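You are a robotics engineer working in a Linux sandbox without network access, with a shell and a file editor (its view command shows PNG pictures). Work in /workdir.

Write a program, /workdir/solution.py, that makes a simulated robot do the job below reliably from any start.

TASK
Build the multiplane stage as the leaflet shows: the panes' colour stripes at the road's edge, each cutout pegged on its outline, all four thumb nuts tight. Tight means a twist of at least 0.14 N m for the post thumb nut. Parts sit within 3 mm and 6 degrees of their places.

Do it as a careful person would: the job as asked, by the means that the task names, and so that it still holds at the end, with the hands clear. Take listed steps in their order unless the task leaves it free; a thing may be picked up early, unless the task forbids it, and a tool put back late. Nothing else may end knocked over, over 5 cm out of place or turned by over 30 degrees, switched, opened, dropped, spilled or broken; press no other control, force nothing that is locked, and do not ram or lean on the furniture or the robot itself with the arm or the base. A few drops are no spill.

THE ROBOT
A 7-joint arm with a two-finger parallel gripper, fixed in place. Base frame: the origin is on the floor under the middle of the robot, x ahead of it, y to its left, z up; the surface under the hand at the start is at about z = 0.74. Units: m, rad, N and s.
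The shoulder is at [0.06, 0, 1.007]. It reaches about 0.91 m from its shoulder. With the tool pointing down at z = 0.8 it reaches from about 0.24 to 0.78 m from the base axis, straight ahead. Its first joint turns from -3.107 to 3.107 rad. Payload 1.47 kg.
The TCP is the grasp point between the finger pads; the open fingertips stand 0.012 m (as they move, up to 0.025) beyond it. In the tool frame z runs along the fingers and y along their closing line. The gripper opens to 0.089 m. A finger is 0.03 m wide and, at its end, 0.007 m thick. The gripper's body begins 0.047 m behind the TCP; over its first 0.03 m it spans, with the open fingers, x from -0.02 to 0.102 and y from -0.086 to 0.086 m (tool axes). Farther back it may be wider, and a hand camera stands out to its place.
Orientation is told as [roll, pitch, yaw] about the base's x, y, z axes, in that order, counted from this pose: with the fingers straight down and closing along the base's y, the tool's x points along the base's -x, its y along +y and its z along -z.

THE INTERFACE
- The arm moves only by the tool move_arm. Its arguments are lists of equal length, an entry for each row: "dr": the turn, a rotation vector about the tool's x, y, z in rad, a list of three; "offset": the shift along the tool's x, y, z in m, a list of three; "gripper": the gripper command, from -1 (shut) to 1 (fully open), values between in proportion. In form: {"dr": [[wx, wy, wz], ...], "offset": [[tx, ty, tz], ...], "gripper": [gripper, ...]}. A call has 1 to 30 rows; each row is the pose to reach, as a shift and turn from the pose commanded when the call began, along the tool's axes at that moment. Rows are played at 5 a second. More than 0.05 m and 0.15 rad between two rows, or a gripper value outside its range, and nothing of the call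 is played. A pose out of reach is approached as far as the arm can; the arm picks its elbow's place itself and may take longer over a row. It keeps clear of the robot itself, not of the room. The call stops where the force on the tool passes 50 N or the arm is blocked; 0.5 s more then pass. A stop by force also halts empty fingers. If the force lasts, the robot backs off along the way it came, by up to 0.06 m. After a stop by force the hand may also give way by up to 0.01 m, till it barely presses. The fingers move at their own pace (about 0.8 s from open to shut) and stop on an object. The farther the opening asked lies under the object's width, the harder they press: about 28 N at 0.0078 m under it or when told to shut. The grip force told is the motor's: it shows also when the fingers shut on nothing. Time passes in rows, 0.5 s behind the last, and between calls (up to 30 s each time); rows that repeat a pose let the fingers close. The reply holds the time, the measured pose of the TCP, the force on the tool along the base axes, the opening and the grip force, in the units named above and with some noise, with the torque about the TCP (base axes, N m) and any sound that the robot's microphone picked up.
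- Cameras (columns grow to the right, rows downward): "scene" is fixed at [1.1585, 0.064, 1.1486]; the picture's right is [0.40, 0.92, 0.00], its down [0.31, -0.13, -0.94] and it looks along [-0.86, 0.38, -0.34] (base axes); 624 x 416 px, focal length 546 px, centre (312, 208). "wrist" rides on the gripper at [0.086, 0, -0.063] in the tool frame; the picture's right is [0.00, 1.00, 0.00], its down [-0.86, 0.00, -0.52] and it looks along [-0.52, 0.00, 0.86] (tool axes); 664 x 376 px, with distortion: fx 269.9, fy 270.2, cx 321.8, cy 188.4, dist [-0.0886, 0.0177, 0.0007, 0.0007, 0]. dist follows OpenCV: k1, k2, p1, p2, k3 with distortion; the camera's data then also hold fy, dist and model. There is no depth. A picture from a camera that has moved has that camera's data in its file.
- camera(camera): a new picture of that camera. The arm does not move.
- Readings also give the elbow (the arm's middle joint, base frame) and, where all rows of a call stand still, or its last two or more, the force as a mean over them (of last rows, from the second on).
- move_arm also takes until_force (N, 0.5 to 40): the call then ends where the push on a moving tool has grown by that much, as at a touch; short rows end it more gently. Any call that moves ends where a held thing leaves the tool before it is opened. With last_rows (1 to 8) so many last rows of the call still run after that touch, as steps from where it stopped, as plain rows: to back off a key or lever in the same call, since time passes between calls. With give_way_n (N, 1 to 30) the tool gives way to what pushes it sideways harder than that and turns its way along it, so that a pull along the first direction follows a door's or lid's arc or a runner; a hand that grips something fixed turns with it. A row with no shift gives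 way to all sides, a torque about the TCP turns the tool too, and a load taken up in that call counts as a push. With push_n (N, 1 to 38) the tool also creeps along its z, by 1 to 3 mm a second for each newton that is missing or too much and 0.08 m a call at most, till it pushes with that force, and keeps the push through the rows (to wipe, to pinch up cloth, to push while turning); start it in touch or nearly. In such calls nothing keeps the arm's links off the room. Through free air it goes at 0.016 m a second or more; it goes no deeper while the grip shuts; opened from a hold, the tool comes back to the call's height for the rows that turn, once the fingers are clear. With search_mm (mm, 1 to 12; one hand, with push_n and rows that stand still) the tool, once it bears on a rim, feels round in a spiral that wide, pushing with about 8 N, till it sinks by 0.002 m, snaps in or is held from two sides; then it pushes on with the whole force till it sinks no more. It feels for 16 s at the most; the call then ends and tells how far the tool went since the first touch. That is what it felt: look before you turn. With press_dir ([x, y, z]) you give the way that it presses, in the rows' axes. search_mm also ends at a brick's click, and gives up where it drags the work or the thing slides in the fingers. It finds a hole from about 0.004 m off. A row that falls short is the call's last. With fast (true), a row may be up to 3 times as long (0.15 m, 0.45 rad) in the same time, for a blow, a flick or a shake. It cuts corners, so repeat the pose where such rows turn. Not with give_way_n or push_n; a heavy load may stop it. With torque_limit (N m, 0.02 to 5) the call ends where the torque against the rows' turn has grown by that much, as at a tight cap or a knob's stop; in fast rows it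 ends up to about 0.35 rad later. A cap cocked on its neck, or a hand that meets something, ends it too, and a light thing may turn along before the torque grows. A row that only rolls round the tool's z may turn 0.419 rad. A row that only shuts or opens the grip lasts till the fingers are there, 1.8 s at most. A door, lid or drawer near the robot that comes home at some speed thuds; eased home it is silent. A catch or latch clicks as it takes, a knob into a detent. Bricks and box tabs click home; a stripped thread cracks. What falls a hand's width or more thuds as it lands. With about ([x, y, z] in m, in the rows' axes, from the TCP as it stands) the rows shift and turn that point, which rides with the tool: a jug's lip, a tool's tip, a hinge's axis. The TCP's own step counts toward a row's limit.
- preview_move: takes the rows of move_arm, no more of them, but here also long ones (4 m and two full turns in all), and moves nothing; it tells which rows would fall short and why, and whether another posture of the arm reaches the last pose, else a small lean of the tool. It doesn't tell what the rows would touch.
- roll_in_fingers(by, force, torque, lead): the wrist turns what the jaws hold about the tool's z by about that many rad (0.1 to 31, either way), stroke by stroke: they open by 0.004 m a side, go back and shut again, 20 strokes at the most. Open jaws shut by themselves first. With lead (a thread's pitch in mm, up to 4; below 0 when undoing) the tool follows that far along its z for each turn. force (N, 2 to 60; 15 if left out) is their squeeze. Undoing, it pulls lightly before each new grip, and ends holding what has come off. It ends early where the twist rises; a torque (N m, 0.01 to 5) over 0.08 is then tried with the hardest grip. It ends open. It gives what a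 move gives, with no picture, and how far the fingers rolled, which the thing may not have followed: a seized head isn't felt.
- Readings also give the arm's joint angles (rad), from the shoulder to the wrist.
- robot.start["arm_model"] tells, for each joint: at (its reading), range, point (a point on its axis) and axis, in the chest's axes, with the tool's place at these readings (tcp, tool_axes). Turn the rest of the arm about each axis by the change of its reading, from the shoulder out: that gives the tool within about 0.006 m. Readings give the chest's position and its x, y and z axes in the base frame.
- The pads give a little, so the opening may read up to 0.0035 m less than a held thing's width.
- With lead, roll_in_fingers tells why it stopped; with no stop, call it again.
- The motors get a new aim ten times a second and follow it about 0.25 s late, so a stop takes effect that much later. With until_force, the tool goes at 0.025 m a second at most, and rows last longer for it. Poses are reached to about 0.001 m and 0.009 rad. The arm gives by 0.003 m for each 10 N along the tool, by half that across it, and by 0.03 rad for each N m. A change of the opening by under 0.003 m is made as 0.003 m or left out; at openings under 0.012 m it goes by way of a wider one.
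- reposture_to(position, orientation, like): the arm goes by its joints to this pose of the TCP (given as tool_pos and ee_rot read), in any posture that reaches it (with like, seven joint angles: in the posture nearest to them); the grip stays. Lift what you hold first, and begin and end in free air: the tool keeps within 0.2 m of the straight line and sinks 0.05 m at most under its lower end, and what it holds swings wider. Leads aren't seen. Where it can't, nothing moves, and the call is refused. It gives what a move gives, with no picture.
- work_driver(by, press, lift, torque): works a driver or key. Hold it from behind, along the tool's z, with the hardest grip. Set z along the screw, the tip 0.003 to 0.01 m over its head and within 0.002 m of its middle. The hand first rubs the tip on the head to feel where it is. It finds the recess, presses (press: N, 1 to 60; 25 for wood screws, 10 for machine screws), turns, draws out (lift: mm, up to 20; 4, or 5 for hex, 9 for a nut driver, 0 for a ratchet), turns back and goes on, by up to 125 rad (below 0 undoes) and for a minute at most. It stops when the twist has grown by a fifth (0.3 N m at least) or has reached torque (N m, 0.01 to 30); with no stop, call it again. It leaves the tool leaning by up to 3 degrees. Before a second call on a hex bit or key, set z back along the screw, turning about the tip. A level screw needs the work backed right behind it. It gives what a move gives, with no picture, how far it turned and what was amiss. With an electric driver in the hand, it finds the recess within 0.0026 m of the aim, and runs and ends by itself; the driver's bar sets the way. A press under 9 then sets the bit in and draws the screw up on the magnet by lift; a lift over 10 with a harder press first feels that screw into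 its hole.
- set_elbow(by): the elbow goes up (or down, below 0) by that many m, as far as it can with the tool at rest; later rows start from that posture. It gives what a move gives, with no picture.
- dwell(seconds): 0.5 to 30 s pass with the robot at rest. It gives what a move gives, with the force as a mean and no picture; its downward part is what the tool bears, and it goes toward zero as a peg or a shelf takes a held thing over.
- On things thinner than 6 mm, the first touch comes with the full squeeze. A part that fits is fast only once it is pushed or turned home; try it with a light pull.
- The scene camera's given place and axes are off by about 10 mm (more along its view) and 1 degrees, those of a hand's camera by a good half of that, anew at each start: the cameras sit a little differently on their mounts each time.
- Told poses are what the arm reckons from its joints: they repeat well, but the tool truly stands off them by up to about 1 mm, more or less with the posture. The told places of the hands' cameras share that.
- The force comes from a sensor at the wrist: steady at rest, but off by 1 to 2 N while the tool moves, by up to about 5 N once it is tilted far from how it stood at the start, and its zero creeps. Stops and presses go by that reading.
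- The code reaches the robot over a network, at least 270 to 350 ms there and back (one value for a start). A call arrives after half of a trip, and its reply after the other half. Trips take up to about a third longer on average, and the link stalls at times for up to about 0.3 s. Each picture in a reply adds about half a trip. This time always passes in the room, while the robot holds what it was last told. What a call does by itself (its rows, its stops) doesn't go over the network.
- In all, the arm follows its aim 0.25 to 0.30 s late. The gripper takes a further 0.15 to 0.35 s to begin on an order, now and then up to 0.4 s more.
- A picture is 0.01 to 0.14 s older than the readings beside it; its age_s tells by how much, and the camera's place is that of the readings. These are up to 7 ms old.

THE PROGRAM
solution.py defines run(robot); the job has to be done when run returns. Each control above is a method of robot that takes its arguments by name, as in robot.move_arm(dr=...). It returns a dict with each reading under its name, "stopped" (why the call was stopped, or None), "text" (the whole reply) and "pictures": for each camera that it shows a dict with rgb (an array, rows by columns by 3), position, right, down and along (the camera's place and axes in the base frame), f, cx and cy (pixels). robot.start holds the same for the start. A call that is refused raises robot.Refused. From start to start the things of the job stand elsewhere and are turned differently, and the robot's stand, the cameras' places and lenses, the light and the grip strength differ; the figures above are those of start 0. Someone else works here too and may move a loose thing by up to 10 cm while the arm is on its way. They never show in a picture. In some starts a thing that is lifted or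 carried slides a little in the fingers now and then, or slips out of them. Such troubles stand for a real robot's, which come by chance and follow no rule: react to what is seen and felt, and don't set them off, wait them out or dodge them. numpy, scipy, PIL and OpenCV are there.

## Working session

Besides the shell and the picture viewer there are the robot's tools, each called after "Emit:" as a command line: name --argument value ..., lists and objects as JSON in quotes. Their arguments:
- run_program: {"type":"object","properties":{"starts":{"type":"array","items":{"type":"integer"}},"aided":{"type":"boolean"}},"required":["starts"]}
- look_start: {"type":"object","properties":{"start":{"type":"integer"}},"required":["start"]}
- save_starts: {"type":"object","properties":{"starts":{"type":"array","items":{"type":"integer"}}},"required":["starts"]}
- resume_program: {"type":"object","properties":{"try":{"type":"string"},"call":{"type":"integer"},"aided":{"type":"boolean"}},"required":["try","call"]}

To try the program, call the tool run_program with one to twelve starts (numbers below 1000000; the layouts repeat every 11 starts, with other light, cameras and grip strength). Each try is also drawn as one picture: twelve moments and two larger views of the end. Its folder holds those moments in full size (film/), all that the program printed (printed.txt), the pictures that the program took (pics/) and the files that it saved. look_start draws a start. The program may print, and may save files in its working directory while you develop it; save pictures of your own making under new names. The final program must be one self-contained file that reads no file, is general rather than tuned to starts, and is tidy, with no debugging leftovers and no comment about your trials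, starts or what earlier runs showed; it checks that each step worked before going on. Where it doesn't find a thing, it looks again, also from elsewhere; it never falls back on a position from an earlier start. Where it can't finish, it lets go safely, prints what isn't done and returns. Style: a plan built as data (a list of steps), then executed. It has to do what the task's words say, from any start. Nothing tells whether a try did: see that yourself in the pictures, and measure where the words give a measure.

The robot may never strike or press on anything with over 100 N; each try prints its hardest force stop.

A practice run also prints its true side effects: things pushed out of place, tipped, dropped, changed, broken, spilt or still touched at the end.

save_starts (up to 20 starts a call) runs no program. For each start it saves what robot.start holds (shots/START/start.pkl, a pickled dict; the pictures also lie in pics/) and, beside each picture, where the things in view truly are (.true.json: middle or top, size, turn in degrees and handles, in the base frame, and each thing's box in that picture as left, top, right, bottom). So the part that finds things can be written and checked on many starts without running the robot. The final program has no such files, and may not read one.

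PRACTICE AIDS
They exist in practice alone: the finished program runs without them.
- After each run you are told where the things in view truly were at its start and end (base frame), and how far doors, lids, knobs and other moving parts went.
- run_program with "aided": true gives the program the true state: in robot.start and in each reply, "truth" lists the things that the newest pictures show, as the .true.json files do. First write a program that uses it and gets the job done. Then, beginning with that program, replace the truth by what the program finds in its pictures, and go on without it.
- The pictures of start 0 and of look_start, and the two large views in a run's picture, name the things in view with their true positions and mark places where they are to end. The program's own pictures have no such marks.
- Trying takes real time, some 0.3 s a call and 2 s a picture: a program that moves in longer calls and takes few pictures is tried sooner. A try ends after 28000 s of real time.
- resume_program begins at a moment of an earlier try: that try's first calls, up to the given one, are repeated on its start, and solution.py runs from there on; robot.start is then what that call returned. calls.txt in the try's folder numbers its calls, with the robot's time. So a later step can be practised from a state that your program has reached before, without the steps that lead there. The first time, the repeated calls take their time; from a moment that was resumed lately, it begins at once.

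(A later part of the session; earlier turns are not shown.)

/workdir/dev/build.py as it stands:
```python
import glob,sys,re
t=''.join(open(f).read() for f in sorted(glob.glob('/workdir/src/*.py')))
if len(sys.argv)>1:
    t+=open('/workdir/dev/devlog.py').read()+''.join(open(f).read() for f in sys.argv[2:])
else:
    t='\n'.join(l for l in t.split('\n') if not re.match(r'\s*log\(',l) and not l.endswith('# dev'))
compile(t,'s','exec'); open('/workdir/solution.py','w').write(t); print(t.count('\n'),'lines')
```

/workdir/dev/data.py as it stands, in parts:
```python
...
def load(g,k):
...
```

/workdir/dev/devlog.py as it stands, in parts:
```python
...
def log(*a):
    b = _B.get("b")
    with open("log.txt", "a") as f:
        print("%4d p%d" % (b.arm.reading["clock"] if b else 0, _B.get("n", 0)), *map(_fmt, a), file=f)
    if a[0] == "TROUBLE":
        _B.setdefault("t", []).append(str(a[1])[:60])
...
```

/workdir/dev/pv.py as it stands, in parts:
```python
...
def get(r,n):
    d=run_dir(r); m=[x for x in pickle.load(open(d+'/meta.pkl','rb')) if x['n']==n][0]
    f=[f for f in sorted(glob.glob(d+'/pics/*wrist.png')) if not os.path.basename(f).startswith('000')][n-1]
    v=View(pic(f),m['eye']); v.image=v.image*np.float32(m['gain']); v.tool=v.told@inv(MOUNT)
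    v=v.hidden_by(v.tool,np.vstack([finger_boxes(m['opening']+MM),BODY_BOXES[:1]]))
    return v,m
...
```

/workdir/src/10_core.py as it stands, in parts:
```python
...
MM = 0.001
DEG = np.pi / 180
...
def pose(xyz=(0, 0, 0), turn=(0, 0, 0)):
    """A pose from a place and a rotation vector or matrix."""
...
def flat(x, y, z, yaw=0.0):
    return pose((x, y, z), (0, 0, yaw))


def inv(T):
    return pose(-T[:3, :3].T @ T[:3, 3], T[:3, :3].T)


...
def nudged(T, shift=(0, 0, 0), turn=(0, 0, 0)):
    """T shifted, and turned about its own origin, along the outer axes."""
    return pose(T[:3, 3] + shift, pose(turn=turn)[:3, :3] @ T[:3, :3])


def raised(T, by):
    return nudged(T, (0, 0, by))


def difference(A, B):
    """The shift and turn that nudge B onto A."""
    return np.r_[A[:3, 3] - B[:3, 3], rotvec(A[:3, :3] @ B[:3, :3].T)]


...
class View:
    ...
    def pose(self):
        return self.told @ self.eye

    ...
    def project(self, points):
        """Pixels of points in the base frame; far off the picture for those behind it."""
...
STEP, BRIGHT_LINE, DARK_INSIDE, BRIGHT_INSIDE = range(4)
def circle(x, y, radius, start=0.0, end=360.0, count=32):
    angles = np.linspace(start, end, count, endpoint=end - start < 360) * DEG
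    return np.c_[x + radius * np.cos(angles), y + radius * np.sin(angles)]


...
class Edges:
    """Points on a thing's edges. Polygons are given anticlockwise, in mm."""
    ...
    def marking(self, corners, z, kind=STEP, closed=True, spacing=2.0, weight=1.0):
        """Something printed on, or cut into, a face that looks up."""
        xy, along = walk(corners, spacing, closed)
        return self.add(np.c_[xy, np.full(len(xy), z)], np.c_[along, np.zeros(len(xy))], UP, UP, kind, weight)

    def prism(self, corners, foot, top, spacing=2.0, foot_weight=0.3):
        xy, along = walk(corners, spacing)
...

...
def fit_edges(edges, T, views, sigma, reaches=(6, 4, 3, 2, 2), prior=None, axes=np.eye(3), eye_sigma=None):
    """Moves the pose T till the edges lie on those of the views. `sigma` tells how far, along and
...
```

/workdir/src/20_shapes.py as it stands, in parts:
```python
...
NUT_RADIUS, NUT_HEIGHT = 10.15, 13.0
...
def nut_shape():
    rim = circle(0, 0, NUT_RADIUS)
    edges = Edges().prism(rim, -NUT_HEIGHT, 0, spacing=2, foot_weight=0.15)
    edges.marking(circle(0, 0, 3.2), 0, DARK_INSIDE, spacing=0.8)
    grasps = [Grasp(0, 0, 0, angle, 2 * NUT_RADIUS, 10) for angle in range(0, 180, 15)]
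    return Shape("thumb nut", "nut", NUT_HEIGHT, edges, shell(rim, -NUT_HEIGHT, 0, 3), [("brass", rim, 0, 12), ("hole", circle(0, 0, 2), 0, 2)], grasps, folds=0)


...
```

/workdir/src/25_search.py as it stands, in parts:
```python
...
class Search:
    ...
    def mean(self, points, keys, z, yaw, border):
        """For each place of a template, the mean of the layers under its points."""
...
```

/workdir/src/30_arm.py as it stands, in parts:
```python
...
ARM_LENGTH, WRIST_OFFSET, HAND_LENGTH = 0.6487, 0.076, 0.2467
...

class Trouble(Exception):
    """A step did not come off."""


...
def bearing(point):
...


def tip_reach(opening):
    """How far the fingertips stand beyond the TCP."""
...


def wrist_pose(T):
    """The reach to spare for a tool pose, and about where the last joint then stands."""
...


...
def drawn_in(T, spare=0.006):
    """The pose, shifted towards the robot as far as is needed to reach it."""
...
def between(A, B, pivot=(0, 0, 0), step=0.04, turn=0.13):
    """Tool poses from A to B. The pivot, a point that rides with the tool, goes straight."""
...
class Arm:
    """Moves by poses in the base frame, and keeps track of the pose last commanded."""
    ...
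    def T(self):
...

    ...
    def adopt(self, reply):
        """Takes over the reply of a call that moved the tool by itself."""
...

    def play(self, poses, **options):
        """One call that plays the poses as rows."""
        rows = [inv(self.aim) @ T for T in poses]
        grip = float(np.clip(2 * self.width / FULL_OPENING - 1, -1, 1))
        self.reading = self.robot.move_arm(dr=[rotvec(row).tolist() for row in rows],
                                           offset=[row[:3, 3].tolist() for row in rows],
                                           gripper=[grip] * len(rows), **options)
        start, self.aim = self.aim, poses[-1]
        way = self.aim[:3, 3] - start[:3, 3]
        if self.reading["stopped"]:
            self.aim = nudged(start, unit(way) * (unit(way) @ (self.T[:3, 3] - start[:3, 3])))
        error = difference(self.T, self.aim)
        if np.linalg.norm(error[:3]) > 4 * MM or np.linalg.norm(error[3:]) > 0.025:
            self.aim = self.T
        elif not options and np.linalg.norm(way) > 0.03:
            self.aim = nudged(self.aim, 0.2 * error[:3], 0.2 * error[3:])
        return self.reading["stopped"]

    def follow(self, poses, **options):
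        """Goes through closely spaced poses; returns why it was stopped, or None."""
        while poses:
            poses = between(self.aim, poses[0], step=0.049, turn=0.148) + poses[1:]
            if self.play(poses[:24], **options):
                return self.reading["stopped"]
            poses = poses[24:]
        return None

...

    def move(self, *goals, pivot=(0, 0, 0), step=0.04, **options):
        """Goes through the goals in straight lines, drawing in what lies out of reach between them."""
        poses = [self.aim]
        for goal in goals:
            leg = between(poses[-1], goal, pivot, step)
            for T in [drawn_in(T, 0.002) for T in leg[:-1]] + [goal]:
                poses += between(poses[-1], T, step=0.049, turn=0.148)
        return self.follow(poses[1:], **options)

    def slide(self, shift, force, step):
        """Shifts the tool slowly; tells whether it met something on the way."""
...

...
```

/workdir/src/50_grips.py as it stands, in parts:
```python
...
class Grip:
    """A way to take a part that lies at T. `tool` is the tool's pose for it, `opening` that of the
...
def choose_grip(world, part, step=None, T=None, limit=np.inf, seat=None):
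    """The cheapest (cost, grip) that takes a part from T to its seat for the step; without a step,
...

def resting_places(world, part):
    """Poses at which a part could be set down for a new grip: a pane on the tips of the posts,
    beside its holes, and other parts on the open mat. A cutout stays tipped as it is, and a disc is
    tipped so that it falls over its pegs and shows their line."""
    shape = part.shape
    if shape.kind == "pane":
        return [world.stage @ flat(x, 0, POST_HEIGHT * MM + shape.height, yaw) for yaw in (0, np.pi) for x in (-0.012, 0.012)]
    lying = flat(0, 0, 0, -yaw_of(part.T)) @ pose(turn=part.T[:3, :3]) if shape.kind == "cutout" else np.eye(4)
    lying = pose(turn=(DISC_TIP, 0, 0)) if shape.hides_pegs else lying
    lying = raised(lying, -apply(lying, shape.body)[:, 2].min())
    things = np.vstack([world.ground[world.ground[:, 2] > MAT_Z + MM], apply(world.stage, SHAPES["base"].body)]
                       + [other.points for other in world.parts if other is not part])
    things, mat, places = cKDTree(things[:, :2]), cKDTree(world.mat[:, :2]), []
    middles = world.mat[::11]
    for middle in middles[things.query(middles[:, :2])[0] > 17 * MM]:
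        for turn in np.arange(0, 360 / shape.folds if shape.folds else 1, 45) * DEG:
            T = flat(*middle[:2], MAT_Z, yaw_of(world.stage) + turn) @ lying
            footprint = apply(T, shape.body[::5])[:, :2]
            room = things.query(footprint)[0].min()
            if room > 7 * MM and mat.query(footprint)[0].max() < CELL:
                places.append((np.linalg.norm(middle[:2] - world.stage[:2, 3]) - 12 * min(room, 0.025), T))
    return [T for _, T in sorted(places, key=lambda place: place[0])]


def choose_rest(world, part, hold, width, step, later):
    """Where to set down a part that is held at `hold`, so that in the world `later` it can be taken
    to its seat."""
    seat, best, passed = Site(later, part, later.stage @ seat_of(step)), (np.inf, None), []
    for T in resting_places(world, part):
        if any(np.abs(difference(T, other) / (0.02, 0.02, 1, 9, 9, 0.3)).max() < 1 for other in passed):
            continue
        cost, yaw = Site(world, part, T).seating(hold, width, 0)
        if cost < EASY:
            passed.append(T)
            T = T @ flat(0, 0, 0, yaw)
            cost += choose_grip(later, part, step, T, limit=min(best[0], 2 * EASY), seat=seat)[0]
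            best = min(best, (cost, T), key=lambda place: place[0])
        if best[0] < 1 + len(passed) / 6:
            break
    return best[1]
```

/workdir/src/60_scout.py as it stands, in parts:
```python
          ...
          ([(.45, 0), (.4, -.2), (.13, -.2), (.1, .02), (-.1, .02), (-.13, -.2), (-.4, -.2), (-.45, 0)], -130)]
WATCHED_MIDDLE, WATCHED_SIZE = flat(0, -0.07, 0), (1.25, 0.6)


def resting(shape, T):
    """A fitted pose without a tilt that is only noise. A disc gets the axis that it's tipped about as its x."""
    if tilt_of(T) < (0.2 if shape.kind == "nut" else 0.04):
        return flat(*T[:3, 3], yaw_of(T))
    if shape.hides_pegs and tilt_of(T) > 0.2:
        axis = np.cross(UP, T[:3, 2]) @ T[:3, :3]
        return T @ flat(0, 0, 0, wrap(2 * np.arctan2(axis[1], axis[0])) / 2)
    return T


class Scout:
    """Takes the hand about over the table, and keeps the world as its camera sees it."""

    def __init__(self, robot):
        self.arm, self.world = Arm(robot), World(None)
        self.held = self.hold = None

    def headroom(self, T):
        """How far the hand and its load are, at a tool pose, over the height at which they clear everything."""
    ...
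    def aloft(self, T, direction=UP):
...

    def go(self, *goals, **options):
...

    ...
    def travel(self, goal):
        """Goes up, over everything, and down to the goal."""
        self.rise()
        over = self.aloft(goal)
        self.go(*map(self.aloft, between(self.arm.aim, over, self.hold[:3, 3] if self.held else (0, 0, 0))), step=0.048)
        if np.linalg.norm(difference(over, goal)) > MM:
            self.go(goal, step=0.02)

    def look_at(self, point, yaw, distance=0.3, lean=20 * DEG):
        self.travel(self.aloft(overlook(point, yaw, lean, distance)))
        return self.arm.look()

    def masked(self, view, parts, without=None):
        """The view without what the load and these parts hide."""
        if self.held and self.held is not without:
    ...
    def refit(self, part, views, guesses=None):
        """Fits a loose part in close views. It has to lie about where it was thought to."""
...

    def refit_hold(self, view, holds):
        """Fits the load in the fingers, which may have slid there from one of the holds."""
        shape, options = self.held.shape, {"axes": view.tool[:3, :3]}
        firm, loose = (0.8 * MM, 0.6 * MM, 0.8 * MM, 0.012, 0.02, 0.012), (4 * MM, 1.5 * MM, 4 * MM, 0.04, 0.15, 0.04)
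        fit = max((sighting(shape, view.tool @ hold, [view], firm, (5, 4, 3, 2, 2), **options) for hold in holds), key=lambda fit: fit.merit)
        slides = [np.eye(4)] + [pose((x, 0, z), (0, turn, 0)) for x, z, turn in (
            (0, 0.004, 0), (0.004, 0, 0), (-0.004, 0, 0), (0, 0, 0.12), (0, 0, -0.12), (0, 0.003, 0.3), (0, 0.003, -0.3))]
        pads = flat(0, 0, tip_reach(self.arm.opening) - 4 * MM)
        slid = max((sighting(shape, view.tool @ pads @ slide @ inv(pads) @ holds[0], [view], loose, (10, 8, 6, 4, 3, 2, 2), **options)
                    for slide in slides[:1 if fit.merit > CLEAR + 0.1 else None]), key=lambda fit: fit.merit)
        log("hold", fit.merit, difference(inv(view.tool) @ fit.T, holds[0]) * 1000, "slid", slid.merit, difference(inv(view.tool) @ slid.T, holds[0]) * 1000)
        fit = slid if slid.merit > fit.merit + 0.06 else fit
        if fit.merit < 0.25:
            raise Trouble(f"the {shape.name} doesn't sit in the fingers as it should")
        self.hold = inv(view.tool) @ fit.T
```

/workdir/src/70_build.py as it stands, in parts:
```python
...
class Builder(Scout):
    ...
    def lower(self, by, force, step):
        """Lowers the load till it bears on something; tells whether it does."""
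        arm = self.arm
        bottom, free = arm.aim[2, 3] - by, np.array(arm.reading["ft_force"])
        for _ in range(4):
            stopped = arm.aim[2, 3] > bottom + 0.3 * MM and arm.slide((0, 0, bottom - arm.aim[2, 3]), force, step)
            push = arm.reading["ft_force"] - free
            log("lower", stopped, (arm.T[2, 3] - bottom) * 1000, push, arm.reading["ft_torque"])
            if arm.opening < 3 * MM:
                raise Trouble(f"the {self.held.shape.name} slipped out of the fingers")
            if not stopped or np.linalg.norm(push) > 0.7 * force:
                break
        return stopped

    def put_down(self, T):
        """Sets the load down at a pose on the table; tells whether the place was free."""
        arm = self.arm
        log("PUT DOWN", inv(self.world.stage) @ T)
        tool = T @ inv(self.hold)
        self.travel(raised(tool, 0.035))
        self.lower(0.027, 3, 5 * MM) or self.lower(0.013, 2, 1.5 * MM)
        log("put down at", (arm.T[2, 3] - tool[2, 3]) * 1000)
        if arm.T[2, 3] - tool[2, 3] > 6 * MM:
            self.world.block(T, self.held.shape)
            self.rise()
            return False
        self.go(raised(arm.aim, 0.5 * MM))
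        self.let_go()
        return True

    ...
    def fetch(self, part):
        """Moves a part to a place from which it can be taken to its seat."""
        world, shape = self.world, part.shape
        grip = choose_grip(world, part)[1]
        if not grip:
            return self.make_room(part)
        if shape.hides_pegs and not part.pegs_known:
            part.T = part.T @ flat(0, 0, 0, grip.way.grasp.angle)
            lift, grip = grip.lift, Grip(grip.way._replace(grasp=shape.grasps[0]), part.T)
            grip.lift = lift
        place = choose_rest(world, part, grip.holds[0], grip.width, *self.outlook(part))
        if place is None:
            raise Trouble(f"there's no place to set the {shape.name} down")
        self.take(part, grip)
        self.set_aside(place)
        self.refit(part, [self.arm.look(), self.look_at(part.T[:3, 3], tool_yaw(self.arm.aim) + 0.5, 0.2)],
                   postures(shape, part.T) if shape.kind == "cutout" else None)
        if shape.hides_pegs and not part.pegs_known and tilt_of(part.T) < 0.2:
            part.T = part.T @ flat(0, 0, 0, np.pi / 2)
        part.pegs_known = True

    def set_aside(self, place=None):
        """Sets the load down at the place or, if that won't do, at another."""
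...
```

```bash
cd /workdir/dev; cat > t_nut.py <<'E'
from pv import *
def model(R,H,r):
    e=Edges().prism(circle(0,0,R),-H,0,spacing=1.5,foot_weight=0.5); return e.marking(circle(0,0,r),0,DARK_INSIDE,spacing=.8)
sets=[('010_start37',(19,20)),('010_start37',(24,25)),('010_start37',(35,36)),('010_start37',(40,41)),('010_start33',(14,15)),('010_start33',(19,20)),('010_start33',(31,32))]
data=[]
for r,ns in sets:
    V=[get(r,n)[0] for n in ns]; v,m=get(r,ns[1]+1); T=min((T for n,T,s in m['parts'] if n=='thumb nut'),key=lambda T:np.linalg.norm((T-V[1].tool)[:2,3]))
    data.append((V,T,v if m['held'] else None,m))
for R,H,r in itertools.product((9.7,9.9,10.15),(9,10,11),(3.1,)):
    e=model(R,H,r); F=[fit_edges(e,T,V,[.002]*3+[1e-4]*3,(4,3,2,2)) for V,T,v,m in data]
    G=[(fit_edges(e,v.tool@m['hold'],[v],[.004]*3+[1e-2]*3,(6,4,3,2,2)),v,m,f,V) for (V,T,v,m),f in zip(data,F) if v]
    print(R,H,r,'score %.3f'%np.mean([f.score for f in F]),'z %.4f'%np.mean([f.T[2,3] for f in F]),'held %.3f'%np.mean([g_[0].score for g_ in G]),(np.mean([(inv(g_[1].tool)@g_[0].T)[:3,3] for g_ in G],0)*1000).round(1),'expected z %.1f'%(tip_reach(.0203)*1000-10))
v,m=get('010_start37',20); 
ims=[]
for r,n in (('010_start37',20),('010_start37',21),('010_start37',37),('010_start37',23)):
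    v,m=get(r,n); T=v.tool@m['hold'] if m['held'] else min((T for n,T,s in m['parts'] if n=='thumb nut'),key=lambda T:np.linalg.norm((T-v.tool)[:2,3]))
    p=v.project(T[:3,3][None])[0].astype(int); im=np.clip(v.image*1.3,0,255).astype(np.uint8)[p[1]-35:p[1]+25,p[0]-30:p[0]+30,::-1]; ims.append(cv2.resize(im,None,fx=5,fy=5,interpolation=cv2.INTER_CUBIC))
cv2.imwrite('/workdir/tmp/a.png',np.hstack(ims))
E
python t_nut.py; grep -h -A12 'thumb nut' ../shots/4/pics/*wrist.true.json | tr -d ' \n' | cut -c1-400
```

```text
9.7 9 3.1 score 0.717 z 0.7622 held 0.707 [-0.1  0.  14.3] expected z 14.7
9.7 10 3.1 score 0.734 z 0.7623 held 0.737 [ 0.4  0.  13.9] expected z 14.7
9.7 11 3.1 score 0.758 z 0.7622 held 0.791 [-0.4  0.  14.5] expected z 14.7
9.9 9 3.1 score 0.775 z 0.7620 held 0.675 [-0.8  0.  15. ] expected z 14.7
9.9 10 3.1 score 0.796 z 0.7620 held 0.709 [-0.4  0.  14.6] expected z 14.7
9.9 11 3.1 score 0.814 z 0.7619 held 0.767 [-1.3  0.  15.3] expected z 14.7
10.15 9 3.1 score 0.804 z 0.7615 held 0.603 [-1.2  0.  15.4] expected z 14.7
10.15 10 3.1 score 0.828 z 0.7615 held 0.644 [-1.1  0.  15.3] expected z 14.7
10.15 11 3.1 score 0.820 z 0.7613 held 0.701 [-2.3  0.  16.3] expected z 14.7
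{"time_s":0.0,"things":[{"name":"tallriser","centre":[0.488,-0.451,0.755],"size":[0.018,0.118,0.03],"yaw":119.0,"tilt":0,"foot_top_z":[0.74,0.77]},{"name":"tallriser","centre":[0.52,-0.305,0.764],"size":[0.018,0.118,0.03],"yaw":-90.0,"tilt":0,"foot_top_z":[0.749,0.779],"box":[-22,143,27,218]},{"name":"panewithbluegrips","centre":[0.685,-0.255,0.765],"size":[0.208,0.12,0.016],"yaw":-90.0,"tilt":0,"
```

View /workdir/tmp/a.png

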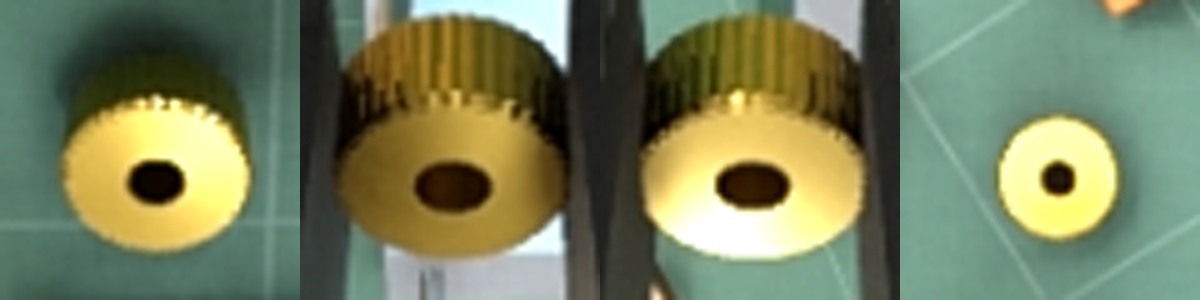

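```bash
cd /workdir/dev; python - <<'E'
import json,glob
for t in json.load(open(glob.glob('../shots/4/pics/*wrist.true.json')[0]))['things']:
    if 'nut' in t['name']: print(t)
E
python - <<'E'
exec(open('t_nut.py').read().split('for R,H,r in')[0])
def model(R,top,H,r):
    e=Edges().prism(circle(0,0,R),-H,-top,spacing=1.5,foot_weight=0.5); return e.marking(circle(0,0,r),0,DARK_INSIDE,spacing=.8)
for R,top,H in itertools.product((9.8,10.0),(0,.5,1),(11,11.7)):
    e=model(R,top,H,3.1); F=[fit_edges(e,T,V,[.002]*3+[1e-4]*3,(4,3,2,2)) for V,T,v,m in data]
    G=[(fit_edges(e,v.tool@m['hold'],[v],[.004]*3+[1e-2]*3,(6,4,3,2,2)),v,m,f,V) for (V,T,v,m),f in zip(data,F) if v]
    print(R,top,H,'score %.3f'%np.mean([f.score for f in F]),'z %.4f'%np.mean([f.T[2,3] for f in F]),'held %.3f'%np.mean([g_[0].score for g_ in G]),(np.mean([(inv(g_[1].tool)@g_[0].T)[:3,3] for g_ in G],0)*1000).round(1))
E
```

```text
{'name': 'post thumb nut', 'centre': [0.632, 0.117, 0.755], 'size': [0.021, 0.021, 0.013], 'yaw': -90.0, 'tilt': 0, 'foot_top_z': [0.749, 0.762], 'box': [261, 232, 275, 245]}
9.8 0 11 score 0.795 z 0.7621 held 0.779 [-0.8  0.  14.9]
9.8 0 11.7 score 0.789 z 0.7619 held 0.727 [-1.2  0.  15.2]
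9.8 0.5 11 score 0.762 z 0.7624 held 0.743 [-0.3  0.  14.2]
9.8 0.5 11.7 score 0.765 z 0.7622 held 0.709 [-1.   0.  14.7]
9.8 1 11 score 0.703 z 0.7622 held 0.568 [ 0.1  0.  13.7]
9.8 1 11.7 score 0.701 z 0.7621 held 0.593 [-0.8  0.  14.1]
10.0 0 11 score 0.821 z 0.7617 held 0.740 [-1.7  0.  15.7]
10.0 0 11.7 score 0.806 z 0.7616 held 0.687 [-1.9  0.  15.9]
10.0 0.5 11 score 0.830 z 0.7620 held 0.717 [-1.1  0.  14.9]
10.0 0.5 11.7 score 0.817 z 0.7620 held 0.689 [-1.9  0.  15.5]
10.0 1 11 score 0.798 z 0.7621 held 0.569 [-0.4  0.  14.1]
10.0 1 11.7 score 0.789 z 0.7621 held 0.582 [-1.5  0.  14.7]
```

```bash
cd /workdir
cat > dev/ed.py <<'E'
import glob
def sub(f,a,b):
    f=glob.glob(f'/workdir/src/{f}*')[0]; t=open(f).read(); assert t.count(a)==1,(f,a,t.count(a)); open(f,'w').write(t.replace(a,b))
def cut(f,a,z,b):
    """replace from a up to (not including) z"""
    f=glob.glob(f'/workdir/src/{f}*')[0]; t=open(f).read(); assert t.count(a)==1,(f,a,t.count(a)); i=t.index(a); j=t.index(z,i+1) if z else len(t); open(f,'w').write(t[:i]+b+t[j:])
E
cd dev; python - <<'E'
from ed import *
sub('20','''    edges = Edges().prism(rim, -NUT_HEIGHT, 0, spacing=2, foot_weight=0.15)
    edges.marking(circle(0, 0, 3.2), 0, DARK_INSIDE, spacing=0.8)''','''    edges = Edges().prism(circle(0, 0, 9.9), -11, -0.2, spacing=2, foot_weight=0.3)
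    edges.marking(circle(0, 0, 3.1), 0, DARK_INSIDE, spacing=0.8)''')
sub('30','''        if np.linalg.norm(error[:3]) > 4 * MM or np.linalg.norm(error[3:]) > 0.025:
            self.aim = self.T
        elif not options and np.linalg.norm(way) > 0.03:
            self.aim = nudged(self.aim, 0.2 * error[:3], 0.2 * error[3:])
        return self.reading["stopped"]
''','''        if np.linalg.norm(error[:3]) > 4 * MM or np.linalg.norm(error[3:]) > 0.025:
            log("off aim", error * 1000, self.reading["text"][-420:-120])
            self.aim = self.T
            return self.reading["stopped"] or ("the arm fell short" if "out of reach" in self.reading["text"] else None)
        if not options and np.linalg.norm(way) > 0.03:
            self.aim = nudged(self.aim, 0.2 * error[:3], 0.2 * error[3:])
        return self.reading["stopped"]
''')
sub('30','''            if self.play(poses[:24], **options):
                return self.reading["stopped"]
''','''            stop = self.play(poses[:24], **options)
            if stop:
                return stop
''')
sub('30','''    def move(self, *goals,''','''    def straighten(self):
        """Brings the elbow back over the line to the hand if it has drifted aside. The hand has to be in free air."""
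        q, T = self.reading["joint angles"], self.T
        heading = bearing(T[:3, 3] - HAND_LENGTH * T[:3, 2])
        if max(abs(q[0] - heading), abs(q[2])) > 0.7:
            like = [float(angle) for angle in (heading, q[1] * np.cos(q[2]), 0, q[3], 0, q[5], wrist_pose(T)[1])]
            self.move(drawn_in(raised(self.aim, 0.03)))
            try:
                self.adopt(self.robot.reposture_to(position=self.reading["tool_pos"], orientation=self.reading["ee_rot"], like=like))
            except self.robot.Refused:
                self.adopt(self.robot.set_elbow(by=0.2))
            log("straightened", q, self.reading["joint angles"], self.reading["stopped"])

    def move(self, *goals,''')
sub('60','''        over = self.aloft(goal)
        self.go(*map(self.aloft, between(self.arm.aim, over, self.hold[:3, 3] if self.held else (0, 0, 0))), step=0.048)
        if np.linalg.norm(difference(over, goal)) > MM:
''','''        over = self.aloft(goal)
        for last_try in (False, True):
            way = between(self.arm.aim, over, self.hold[:3, 3] if self.held else (0, 0, 0))
            stop = self.arm.move(*map(self.aloft, way), step=0.048)
            if stop and (last_try or stop != FELL_SHORT):
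                raise Trouble(stop)
            self.arm.straighten()
            if not stop:
                break
        if np.linalg.norm(difference(self.arm.aim, goal)) > 1.5 * MM:
''')
sub('30','("the arm fell short" if','(FELL_SHORT if')
sub('30','''

class Trouble(Exception):''','''FELL_SHORT = "the arm fell short"


class Trouble(Exception):''')
cut('60','    def refit_hold',None,'''    def refit_hold(self, view, holds):
        """Fits the load in the fingers, which may have slid there from one of the holds. The hand's
        shadow spoils the colours, so only the edges count."""
        def best(holds, sigma, reaches):
            fits = [fit_edges(self.held.shape.edges, view.tool @ hold, [view], sigma, reaches, axes=view.tool[:3, :3]) for hold in holds]
            return max(fits, key=lambda fit: fit.score * min(1, fit.count / 15))

        fit = best(holds, (0.8 * MM, 0.6 * MM, 0.8 * MM, 0.012, 0.02, 0.012), (5, 4, 3, 2, 2))
        pads = flat(0, 0, tip_reach(self.arm.opening) - 4 * MM)
        slides = [pads @ pose((x * MM, 0, z * MM), (0, turn, 0)) @ inv(pads) @ holds[0] for x, z, turn in SLIDES]
        slid = best(slides[:1 if fit.score > 0.7 else None], (4 * MM, 1.5 * MM, 4 * MM, 0.04, 0.15, 0.04), (10, 8, 6, 4, 3, 2, 2))
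        log("hold", fit.score, difference(inv(view.tool) @ fit.T, holds[0]) * 1000, "slid", slid.score, difference(inv(view.tool) @ slid.T, holds[0]) * 1000)
        fit = slid if slid.score > fit.score + 0.08 else fit
        if fit.score < 0.35:
            raise Trouble(f"the {self.held.shape.name} doesn't sit in the fingers as it should")
        self.hold = inv(view.tool) @ fit.T
''')
sub('60','''WATCHED_MIDDLE, WATCHED_SIZE = flat(0, -0.07, 0), (1.25, 0.6)
''','''WATCHED_MIDDLE, WATCHED_SIZE = flat(0, -0.07, 0), (1.25, 0.6)
# How a load may have slid between the pads: mm along the tool's x and z, and its turn.
SLIDES = [(0, 0, 0), (0, 4, 0), (4, 0, 0), (-4, 0, 0), (0, 0, 0.12), (0, 0, -0.12), (0, 3, 0.3), (0, 3, -0.3)]
''')
cut('70','        bottom, free = arm.aim','    def put_down','''        bottom = arm.aim[2, 3] - by
        while arm.aim[2, 3] > bottom + 0.5 * MM:
            before = arm.T[2, 3]
            stopped = arm.slide((0, 0, bottom - arm.aim[2, 3]), force, step)
            log("lower", stopped, (arm.T[2, 3] - bottom) * 1000, np.array(arm.reading["ft_force"]), arm.reading["ft_torque"])
            if arm.opening < 3 * MM:
                raise Trouble(f"the {self.held.shape.name} slipped out of the fingers")
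            if not stopped or before - arm.T[2, 3] < 0.5 * MM:
                return stopped
        return False

''')
sub('70','''        if shape.hides_pegs and not part.pegs_known:
            part.T = part.T @ flat(0, 0, 0, grip.way.grasp.angle)
            lift, grip = grip.lift, Grip(grip.way._replace(grasp=shape.grasps[0]), part.T)
            grip.lift = lift
''','')
sub('70','''        self.set_aside(place)
        self.refit(''','''        self.set_aside(place)
        part.T = resting(shape, part.T)
        self.refit(''')
sub('50','def resting_places(world, part):','def resting_places(world, part, hold):')
sub('50','in resting_places(world, part):','in resting_places(world, part, hold):')
sub('50','''    lying = pose(turn=(DISC_TIP, 0, 0)) if shape.hides_pegs else lying
''','''    if shape.hides_pegs:
        lying = pose(turn=(DISC_TIP, 0, 0)) @ flat(0, 0, 0, 0 if part.pegs_known else -np.arctan2(hold[1, 1], hold[1, 0]))
''')
sub('50','''    for middle in middles[things.query(middles[:, :2])[0] > 17 * MM]:
        for turn in np.arange(0, 360 / shape.folds if shape.folds else 1, 45) * DEG:''','''    for middle in middles[things.query(middles[:, :2])[0] > 17 * MM]:
        for turn in np.arange(0, {"cutout": 360, "riser": 180, "nut": 1}[shape.kind], 45) * DEG:''')
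sub('50','''            T = T @ flat(0, 0, 0, yaw)
            cost += choose_grip(later, part, step, T, limit''','''            T = T @ flat(0, 0, 0, yaw)
            cost += choose_grip(later, part, step, resting(part.shape, T), limit''')
# move resting() to the judging section
import re
t=open('../src/60_scout.py').read(); i=t.index('def resting'); j=t.index('class Scout'); r=t[i:j]; open('../src/60_scout.py','w').write(t[:i]+t[j:])
open('../src/27_judge.py','a').write('\n\n'+r.rstrip()+'\n')
E
python build.py dev
```

```text
1772 lines
```

Emit:
run_program --starts '[44,46,48,49]' --aided true

```text
start 44: the program ran to its end; ended at 1892 s after 810 calls; force stops 0; side effects: none; picture: runs/013_start44/film.png
truly, at the start (base frame, m): tall riser middle [0.503, 0.392, 0.764], turned 9.0 degrees; tall riser middle [0.605, 0.37, 0.764], turned 0.0 degrees; pane with blue grips middle [0.555, 0.535, 0.765], turned 0.0 degrees; cloud cutout middle [0.357, 0.393, 0.758], turned 93.0 degrees; sun cutout middle [0.205, 0.323, 0.758], turned 0.0 degrees; medium riser middle [0.419, 0.34, 0.761], turned 175.0 degrees; medium riser middle [0.565, 0.37, 0.761], turned 0.0 degrees; pane with green grips middle [0.049, 0.344, 0.765], turned 170.0 degrees; house cutout middle [0.29, 0.323, 0.758], turned 0.0 degrees; tree cutout middle [0.205, 0.395, 0.758], turned 0.0 degrees; low riser middle [0.721, 0.486, 0.749], turned -28.0 degrees; low riser middle [0.645, 0.37, 0.758], turned 0.0 degrees; pane with purple grips middle [0.045, 0.535, 0.765], turned 0.0 degrees; skating cat cutout middle [0.376, 0.323, 0.758], turned 0.0 degrees; ramp cutout middle [0.289, 0.396, 0.758], turned 0.0 degrees; post thumb nut middle [0.184, 0.449, 0.755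], turned -58.0 degrees
truly, at the end (base frame, m): tall riser middle [0.374, 0.52, 0.774], turned 0.0 degrees; tall riser middle [0.227, 0.519, 0.774], turned 0.0 degrees; pane with blue grips middle [0.299, 0.52, 0.797], turned 0.0 degrees; cloud cutout middle [0.269, 0.551, 0.793], turned 0.0 degrees; sun cutout middle [0.335, 0.552, 0.793], turned -179.0 degrees; medium riser middle [0.225, 0.52, 0.804], turned -180.0 degrees; medium riser middle [0.373, 0.52, 0.804], turned 0.0 degrees; pane with green grips middle [0.3, 0.519, 0.824], turned 0.0 degrees; house cutout middle [0.262, 0.524, 0.82], turned 0.0 degrees; tree cutout middle [0.34, 0.52, 0.82], turned 0.0 degrees; low riser middle [0.227, 0.519, 0.828], turned 0.0 degrees; low riser middle [0.374, 0.52, 0.828], turned 0.0 degrees; pane with purple grips middle [0.3, 0.519, 0.845], turned 0.0 degrees; skating cat cutout middle [0.285, 0.502, 0.841], turned 0.0 degrees; ramp cutout middle [0.331, 0.485, 0.841], turned 0.0 degrees; post thumb nut middle [0.226, 0.472, 0.846], turned 9.0 degrees
Stopped, because there's no way to grip the thumb nut. Not done: thumb nut.
t 1892 cpu 230 troubles ["the medium riser can't be seated as it is held", "the medium riser can't be seated as it is held", 'stopped in row 6: the held thing left the tool; the commande', 'stopped in row 5: the held thing left the tool; the commande', "there's no way to grip the thumb nut", "there's no way to grip the thumb nut", "there's no way to grip the thumb nut", "there's no way to grip the thumb nut", "the thumb nut isn't where it was", "there's no way to grip the thumb nut", "there's no way to grip the thumb nut"]

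start 46: the program ran to its end; ended at 2659 s after 1080 calls; force stops 0; side effects: none; picture: runs/013_start46/film.png
truly, at the start (base frame, m): tall riser middle [0.635, 0.37, 0.764], turned 0.0 degrees; tall riser middle [0.755, 0.37, 0.764], turned 0.0 degrees; pane with blue grips middle [0.744, 0.545, 0.765], turned 173.0 degrees; cloud cutout middle [0.525, 0.396, 0.758], turned 0.0 degrees; sun cutout middle [0.306, 0.27, 0.751], turned 101.0 degrees; medium riser middle [0.595, 0.37, 0.761], turned 0.0 degrees; medium riser middle [0.715, 0.37, 0.761], turned 0.0 degrees; pane with green grips middle [0.195, 0.365, 0.765], turned 0.0 degrees; house cutout middle [0.442, 0.282, 0.754], turned -29.0 degrees; tree cutout middle [0.355, 0.395, 0.758], turned 0.0 degrees; low riser middle [0.675, 0.37, 0.758], turned 0.0 degrees; low riser middle [0.862, 0.346, 0.754], turned -98.0 degrees; pane with purple grips middle [0.121, 0.582, 0.763], turned 76.0 degrees; skating cat cutout middle [0.526, 0.323, 0.758], turned 0.0 degrees; ramp cutout middle [0.439, 0.396, 0.758], turned 0.0 degrees; post thumb nut middle [0.296, 0.481, 0.755], turned -111.0 degrees
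truly, at the end (base frame, m): tall riser middle [0.523, 0.521, 0.774], turned 0.0 degrees; tall riser middle [0.376, 0.52, 0.774], turned 0.0 degrees; pane with blue grips middle [0.449, 0.52, 0.797], turned 0.0 degrees; medium riser middle [0.523, 0.52, 0.804], turned 0.0 degrees; medium riser middle [0.375, 0.519, 0.804], turned 0.0 degrees; pane with green grips middle [0.45, 0.52, 0.824], turned 0.0 degrees; tree cutout middle [0.49, 0.52, 0.82], turned 0.0 degrees; low riser middle [0.524, 0.52, 0.828], turned 0.0 degrees; low riser middle [0.377, 0.519, 0.827], turned 0.0 degrees; pane with purple grips middle [0.451, 0.519, 0.845], turned 0.0 degrees; skating cat cutout middle [0.435, 0.502, 0.841], turned 0.0 degrees; ramp cutout middle [0.481, 0.485, 0.841], turned 0.0 degrees; post thumb nut middle [0.524, 0.568, 0.846], turned -165.0 degrees; post thumb nut middle [0.376, 0.472, 0.846], turned 97.0 degrees; post thumb nut middle [0.376, 0.568, 0.846], turned -44.0 degrees; stage base middle [0.45, 0.52, 0.798], turned 0.0 degrees
Stopped, because there's no way to grip the thumb nut. Not done: thumb nut.
t 2659 cpu 636 troubles ["the thumb nut doesn't sit in the fingers as it should", 'the thumb nut slipped out of the fingers', "there's no way to grip the thumb nut", "there's no way to grip the thumb nut", "the sun can't be seated as it is held", 'the sun lies otherwise than it seemed', "there's no way to grip the thumb nut", 'the sun lies otherwise than it seemed', 'the house lies otherwise than it seemed', 'the low riser lies otherwise than it seemed', 'no low riser was found', 'the low riser lies otherwise than it seemed', 'the low riser lies otherwise than it seemed', 'stopped in row 4: the held thing left the tool; the commande', "there's no way to grip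 the thumb nut", "there's no way to grip the thumb nut", "there's no way to grip the thumb nut", "there's no way to grip the thumb nut", "there's no way to grip the thumb nut", "there's no way to grip the thumb nut", "there's no way to grip the thumb nut"]

start 48: the program ran to its end; ended at 1251 s after 696 calls; force stops 0; side effects: none; picture: runs/013_start48/film.png
truly, at the start (base frame, m): tall riser middle [0.488, -0.452, 0.755], turned 119.0 degrees; tall riser middle [0.52, -0.305, 0.764], turned -90.0 degrees; pane with blue grips middle [0.685, -0.255, 0.765], turned -90.0 degrees; cloud cutout middle [0.569, -0.051, 0.755], turned -28.0 degrees; sun cutout middle [0.465, 0.066, 0.756], turned -21.0 degrees; medium riser middle [0.459, -0.141, 0.761], turned 72.0 degrees; medium riser middle [0.52, -0.265, 0.761], turned -90.0 degrees; pane with green grips middle [0.515, 0.255, 0.765], turned -90.0 degrees; house cutout middle [0.473, 0.01, 0.758], turned -90.0 degrees; tree cutout middle [0.545, 0.095, 0.758], turned -90.0 degrees; low riser middle [0.52, -0.225, 0.758], turned -90.0 degrees; low riser middle [0.461, -0.35, 0.758], turned 85.0 degrees; pane with purple grips middle [0.685, 0.255, 0.765], turned -90.0 degrees; skating cat cutout middle [0.473, -0.076, 0.758], turned -90.0 degrees; ramp cutout middle [0.546, 0.011, 0.758], turned -90.0 degrees; post thumb nut middle [0.632, 0.117, 0.755], turned -90.0 degrees
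truly, at the end (base frame, m): tall riser middle [0.67, -0.074, 0.774], turned 90.0 degrees; tall riser middle [0.67, 0.074, 0.774], turned -90.0 degrees; pane with blue grips middle [0.67, 0.001, 0.797], turned -90.0 degrees; cloud cutout middle [0.701, 0.03, 0.799], turned 90.0 degrees; sun cutout middle [0.703, -0.035, 0.793], turned -89.0 degrees; medium riser middle [0.674, -0.228, 0.761], turned 90.0 degrees; medium riser middle [0.52, -0.265, 0.761], turned -90.0 degrees; pane with green grips middle [0.515, 0.255, 0.765], turned -90.0 degrees; house cutout middle [0.473, 0.01, 0.758], turned -90.0 degrees; tree cutout middle [0.545, 0.095, 0.758], turned -90.0 degrees; low riser middle [0.52, -0.225, 0.758], turned -90.0 degrees; low riser middle [0.461, -0.35, 0.758], turned 86.0 degrees; pane with purple grips middle [0.685, 0.255, 0.765], turned -90.0 degrees; skating cat cutout middle [0.473, -0.075, 0.758], turned -90.0 degrees; ramp cutout middle [0.546, 0.011, 0.758], turned -90.0 degrees; post thumb nut middle [0.553, -0.18, 0.755], turned -164.0 degrees
Stopped, because the medium riser can't be seated as it is held. Not done: medium riser, medium riser, green pane, tree, house, low riser, low riser, purple pane, ramp, cat, thumb nut, thumb nut, thumb nut, thumb nut.
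t 1251 cpu 165 troubles ['stopped in row 6: the held thing left the tool; the commande', 'stopped in row 5: the held thing left the tool; the commande', "the blue pane doesn't sit in the fingers as it should", "the cloud can't be seated as it is held", "the medium riser can't be seated as it is held", "the medium riser can't be seated as it is held", "the medium riser can't be seated as it is held", 'the medium riser would not go into its seat', "the medium riser can't be seated as it is held", "the medium riser can't be seated as it is held", "the medium riser can't be seated as it is held"]

start 49: the program ran to its end; ended at 996 s after 553 calls; force stops 0; side effects: none; picture: runs/013_start49/film.png
truly, at the start (base frame, m): tall riser middle [0.535, 0.37, 0.764], turned 0.0 degrees; tall riser middle [0.655, 0.37, 0.764], turned 0.0 degrees; pane with blue grips middle [0.605, 0.535, 0.765], turned 0.0 degrees; cloud cutout middle [0.434, 0.418, 0.757], turned -102.0 degrees; sun cutout middle [0.252, 0.295, 0.756], turned 170.0 degrees; medium riser middle [0.495, 0.37, 0.761], turned 0.0 degrees; medium riser middle [0.62, 0.394, 0.761], turned 3.0 degrees; pane with green grips middle [-0.002, 0.345, 0.762], turned -166.0 degrees; house cutout middle [0.34, 0.323, 0.758], turned 0.0 degrees; tree cutout middle [0.226, 0.362, 0.755], turned -167.0 degrees; low riser middle [0.575, 0.37, 0.758], turned 0.0 degrees; low riser middle [0.803, 0.395, 0.749], turned -151.0 degrees; pane with purple grips middle [0.095, 0.535, 0.765], turned 0.0 degrees; skating cat cutout middle [0.426, 0.323, 0.758], turned 0.0 degrees; ramp cutout middle [0.339, 0.396, 0.758], turned 0.0 degrees; post thumb nut middle [0.239, 0.493, 0.755], turned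 160.0 degrees
truly, at the end (base frame, m): tall riser middle [0.425, 0.52, 0.774], turned 0.0 degrees; tall riser middle [0.277, 0.521, 0.774], turned 0.0 degrees; pane with blue grips middle [0.351, 0.52, 0.797], turned 0.0 degrees; cloud cutout middle [0.321, 0.551, 0.793], turned 0.0 degrees; medium riser middle [0.425, 0.52, 0.804], turned 0.0 degrees; medium riser middle [0.277, 0.521, 0.804], turned 0.0 degrees; pane with green grips middle [-0.002, 0.345, 0.762], turned -166.0 degrees; house cutout middle [0.34, 0.323, 0.758], turned 0.0 degrees; tree cutout middle [0.226, 0.362, 0.755], turned -167.0 degrees; low riser middle [0.575, 0.37, 0.758], turned 0.0 degrees; low riser middle [0.803, 0.395, 0.749], turned -151.0 degrees; pane with purple grips middle [0.095, 0.535, 0.765], turned 0.0 degrees; skating cat cutout middle [0.426, 0.323, 0.758], turned 0.0 degrees; ramp cutout middle [0.339, 0.396, 0.758], turned 0.0 degrees; post thumb nut middle [0.285, 0.358, 0.755], turned 54.0 degrees; post thumb nut middle [0.45, 0.369, 0.755], turned 135.0 degrees
Stopped, because the arm fell short. Not done: green pane, tree, house, low riser, low riser, purple pane, ramp, cat, thumb nut, thumb nut, thumb nut, thumb nut.
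t 996 cpu 115 troubles ['the medium riser would not go into its seat', "the medium riser can't be seated as it is held", 'the arm fell short', 'the arm fell short', 'the arm fell short', 'the arm fell short', 'the arm fell short', 'the arm fell short', 'the arm fell short']
```

```bash
cd /workdir; grep -A14 -m1 "INSERT thumb nut" runs/013_start44/log.txt | cut -c1-900 | sed 's/chest position.*//' | grep -v "^ *[0-9]* p[0-9]* roll" | cut -c1-150; grep " roll " runs/013_start44/log.txt runs/013_start46/log.txt | sed -e 's/runs.013_//; s/.log.txt//; s/clock.*ft_force/F/; s/joint angles[^|]*| elbow[^|]*|//; s/chest position[^|]*| chest axes[^|]*//' | cut -c1-330 | head -22
```

```text
1083 p161 INSERT thumb nut(-74,-48) 0.00743
1087 p162 hold 0.683 [-0.1 -0.0 0.0 -0.2 0.8 -0.0] slid 0.739 [-2.2 0.1 2.0 -0.7 -11.4 -0.4]
1087 p162 stage 0.587 50.4 [0.9 -0.0 -0.0 0.0 -0.0 -1.4]
1089 p162 settled 0.407
1091 p162 lower True 3.17 [-0.1 0.7 0.3] [-0.09, -0.02, 0.03]
1092 p162 lower True 3.17 [0.0 0.9 0.4] [-0.08, -0.01, 0.03]
1092 p162 nut on post [-0.6 0.3 6.2 3.2 2.2 0.3]
1264 p167 seated? thumb nut 0.672 0.804 [-0.5 -0.4 0.1 0.4 -0.0 -0.2]
1264 p167 STEP thumb nut(74,48) 0.0327
1264 p167 TAKE thumb nut <-165.4 -80.9 1.9 y0.4 t0.0> g0,0/0 f0 l0 d10
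1267 p168 refit thumb nut 0.732 0.904 [0.1 0.1 0.1 -3.6 -0.3 -0.4] tilt 0.209
start44:1134 p162 roll [-0.3 -1.0 5.4 -7.6 -2.3 -2568.8] F: [-0.3, 1.0, -0.5] | mean force: [-0.29, 0.91, -0.53] | ft_torque: [-0.12, -0.02, 0.03] | opening: 0.032 | grasp_force: 0.1 |  | fingers rolled: 12.008 | strokes: 5
start44:1184 p163 roll [0.2 -1.3 4.1 -8.8 9.8 -2018.5] F: [-0.3, 0.7, 0.3] | mean force: [-0.42, 0.83, 0.34] | ft_torque: [-0.08, -0.03, 0.03] | opening: 0.032 | grasp_force: 0.0 |  | fingers rolled: 12.008 | strokes: 5
start44:1234 p164 roll [0.5 -1.4 2.5 14.7 16.5 -1447.0] F: [-0.5, 1.0, -0.4] | mean force: [-0.42, 0.96, -0.38] | ft_torque: [-0.12, -0.05, 0.03] | opening: 0.032 | grasp_force: 0.0 |  | fingers rolled: 12.008 | strokes: 5
start44:1259 p165 roll [-0.1 0.0 2.5 28.8 0.8 28.3] F: [-0.8, 0.7, -0.3] | mean force: [-0.78, 0.71, -0.31] | ft_torque: [-0.08, -0.1, 0.03] | opening: 0.0317 | grasp_force: 0.0 |  | fingers rolled: 1.082 | strokes: 3 | stopped: the twist at the wrist rose to the torque asked for
start44:1336 p171 roll [0.1 1.2 3.2 -8.4 3.5 -2584.3] F: [-0.9, 0.7, -0.2] | mean force: [-1.07, 0.09, 0.0] | ft_torque: [-0.08, -0.12, 0.03] | opening: 0.0317 | grasp_force: 0.1 |  | fingers rolled: 12.008 | strokes: 5
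start44:1385 p172 roll [-0.8 -0.5 2.0 -8.1 12.8 -2017.1] F: [-0.9, 0.9, 0.0] | mean force: [-0.82, 0.73, -0.12] | ft_torque: [-0.1, -0.11, 0.03] | opening: 0.0295 | grasp_force: 0.1 |  | fingers rolled: 12.008 | strokes: 5
start44:1443 p173 roll [-0.6 -0.6 0.2 -4.1 26.2 -944.0] F: [-0.7, 0.7, -0.2] | mean force: [-0.69, 0.58, -0.25] | ft_torque: [-0.07, -0.08, 0.03] | opening: 0.0301 | grasp_force: 0.1 |  | fingers rolled: 11.292 | strokes: 6 | stopped: it turns too hard, or the strokes slip, at about 0.19 N m
start44:1518 p179 roll [-0.4 0.2 2.3 8.2 7.2 -2580.6] F: [-0.9, 0.6, -0.2] | mean force: [-0.85, 0.57, -0.18] | ft_torque: [-0.06, -0.11, 0.03] | opening: 0.0295 | grasp_force: 0.2 |  | fingers rolled: 12.008 | strokes: 5
start44:1568 p180 roll [-0.4 -0.3 1.7 8.6 -5.2 -2014.3] F: [-0.8, 0.8, 0.2] | mean force: [-0.83, 0.7, 0.18] | ft_torque: [-0.08, -0.1, 0.02] | opening: 0.0295 | grasp_force: 0.0 |  | fingers rolled: 12.008 | strokes: 5
start44:1618 p181 roll [-0.7 -0.5 -0.2 12.7 -6.4 -1456.1] F: [-1.1, 0.7, -0.2] | mean force: [-1.17, 0.8, -0.22] | ft_torque: [-0.08, -0.14, 0.02] | opening: 0.0295 | grasp_force: 0.0 |  | fingers rolled: 12.008 | strokes: 5
start44:1643 p182 roll [-0.3 -0.3 -0.5 7.3 -19.2 186.0] F: [-0.9, 0.6, 0.2] | mean force: [-0.75, 0.54, 0.06] | ft_torque: [-0.06, -0.11, 0.02] | opening: 0.0295 | grasp_force: 0.2 |  | fingers rolled: 1.082 | strokes: 3 | stopped: the twist at the wrist rose to the torque asked for
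start46:1846 p268 roll [-0.0 -0.3 4.0 -12.1 2.3 -2577.4] F: [0.0, 0.4, -0.5] | mean force: [-0.11, 0.49, -0.5] | ft_torque: [-0.07, 0.04, 0.04] | opening: 0.0295 | grasp_force: 0.1 |  | fingers rolled: 12.008 | strokes: 5
start46:1895 p269 roll [-0.1 -0.4 3.1 -16.2 9.0 -2011.9] F: [-0.2, 0.3, -0.4] | mean force: [-0.25, 0.36, -0.43] | ft_torque: [-0.06, 0.03, 0.03] | opening: 0.0295 | grasp_force: 0.1 |  | fingers rolled: 12.008 | strokes: 5
start46:1955 p270 roll [0.3 -0.5 0.3 -16.3 21.9 -1449.8] F: [-0.3, 0.2, -0.3] | mean force: [-0.24, 0.28, -0.33] | ft_torque: [-0.05, 0.01, 0.03] | opening: 0.03 | grasp_force: 0.0 |  | fingers rolled: 12.008 | strokes: 6
start46:1971 p271 roll [1.5 -0.7 0.2 -6.7 20.7 -1067.6] F: [-0.3, 0.4, -0.2] | mean force: [-0.24, 0.32, -0.2] | ft_torque: [-0.07, 0.01, 0.04] | opening: 0.0307 | grasp_force: 0.0 |  | fingers rolled: 0.576 | strokes: 2 | stopped: the twist at the wrist rose to the torque asked for
start46:2126 p284 roll [1.3 0.4 5.9 146.1 152.5 -2564.8] F: [-0.1, 0.5, 0.2] | mean force: [-0.58, -0.19, 0.31] | ft_torque: [-0.09, 0.03, 0.03] | opening: 0.0317 | grasp_force: 0.1 |  | fingers rolled: 12.008 | strokes: 5
start46:2175 p285 roll [1.4 -0.5 4.4 112.1 102.6 -2014.8] F: [-0.7, 0.7, 0.1] | mean force: [-0.78, 0.23, 0.15] | ft_torque: [-0.13, -0.05, 0.02] | opening: 0.03 | grasp_force: 0.1 |  | fingers rolled: 12.008 | strokes: 5
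start46:2237 p286 roll [2.0 -0.2 3.5 43.6 38.9 -1051.5] F: [-0.8, 0.6, 0.4] | mean force: [-0.68, 0.88, 0.15] | ft_torque: [-0.11, -0.06, 0.03] | opening: 0.0305 | grasp_force: 0.0 |  | fingers rolled: 11.083 | strokes: 6 | stopped: it turns too hard, or the strokes slip, at about 0.18 N m
start46:2312 p292 roll [-0.3 -1.1 5.1 -4.0 3.5 -2579.5] F: [-0.9, 0.4, 0.3] | mean force: [-1.01, 0.54, 0.28] | ft_torque: [-0.09, -0.07, 0.04] | opening: 0.0295 | grasp_force: 0.0 |  | fingers rolled: 12.008 | strokes: 5
start46:2361 p293 roll [0.7 -1.3 3.9 -17.3 11.6 -2020.5] F: [-0.9, 0.5, -0.1] | mean force: [-0.93, 0.52, -0.03] | ft_torque: [-0.11, -0.07, 0.03] | opening: 0.0295 | grasp_force: 0.1 |  | fingers rolled: 12.008 | strokes: 5
start46:2410 p294 roll [1.3 -1.3 1.5 -12.6 11.1 -1458.4] F: [-1.0, 0.1, 0.0] | mean force: [-0.94, 0.22, -0.39] | ft_torque: [-0.06, -0.1, 0.04] | opening: 0.0295 | grasp_force: 0.0 |  | fingers rolled: 12.008 | strokes: 5
start46:2433 p295 roll [0.3 0.8 1.6 -13.6 17.1 162.8] F: [-1.1, 0.1, -0.1] | mean force: [-1.11, 0.07, -0.22] | ft_torque: [-0.03, -0.12, 0.04] | opening: 0.0295 | grasp_force: 0.1 |  | fingers rolled: 1.1 | strokes: 3 | stopped: the twist at the wrist rose to the torque asked for
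```

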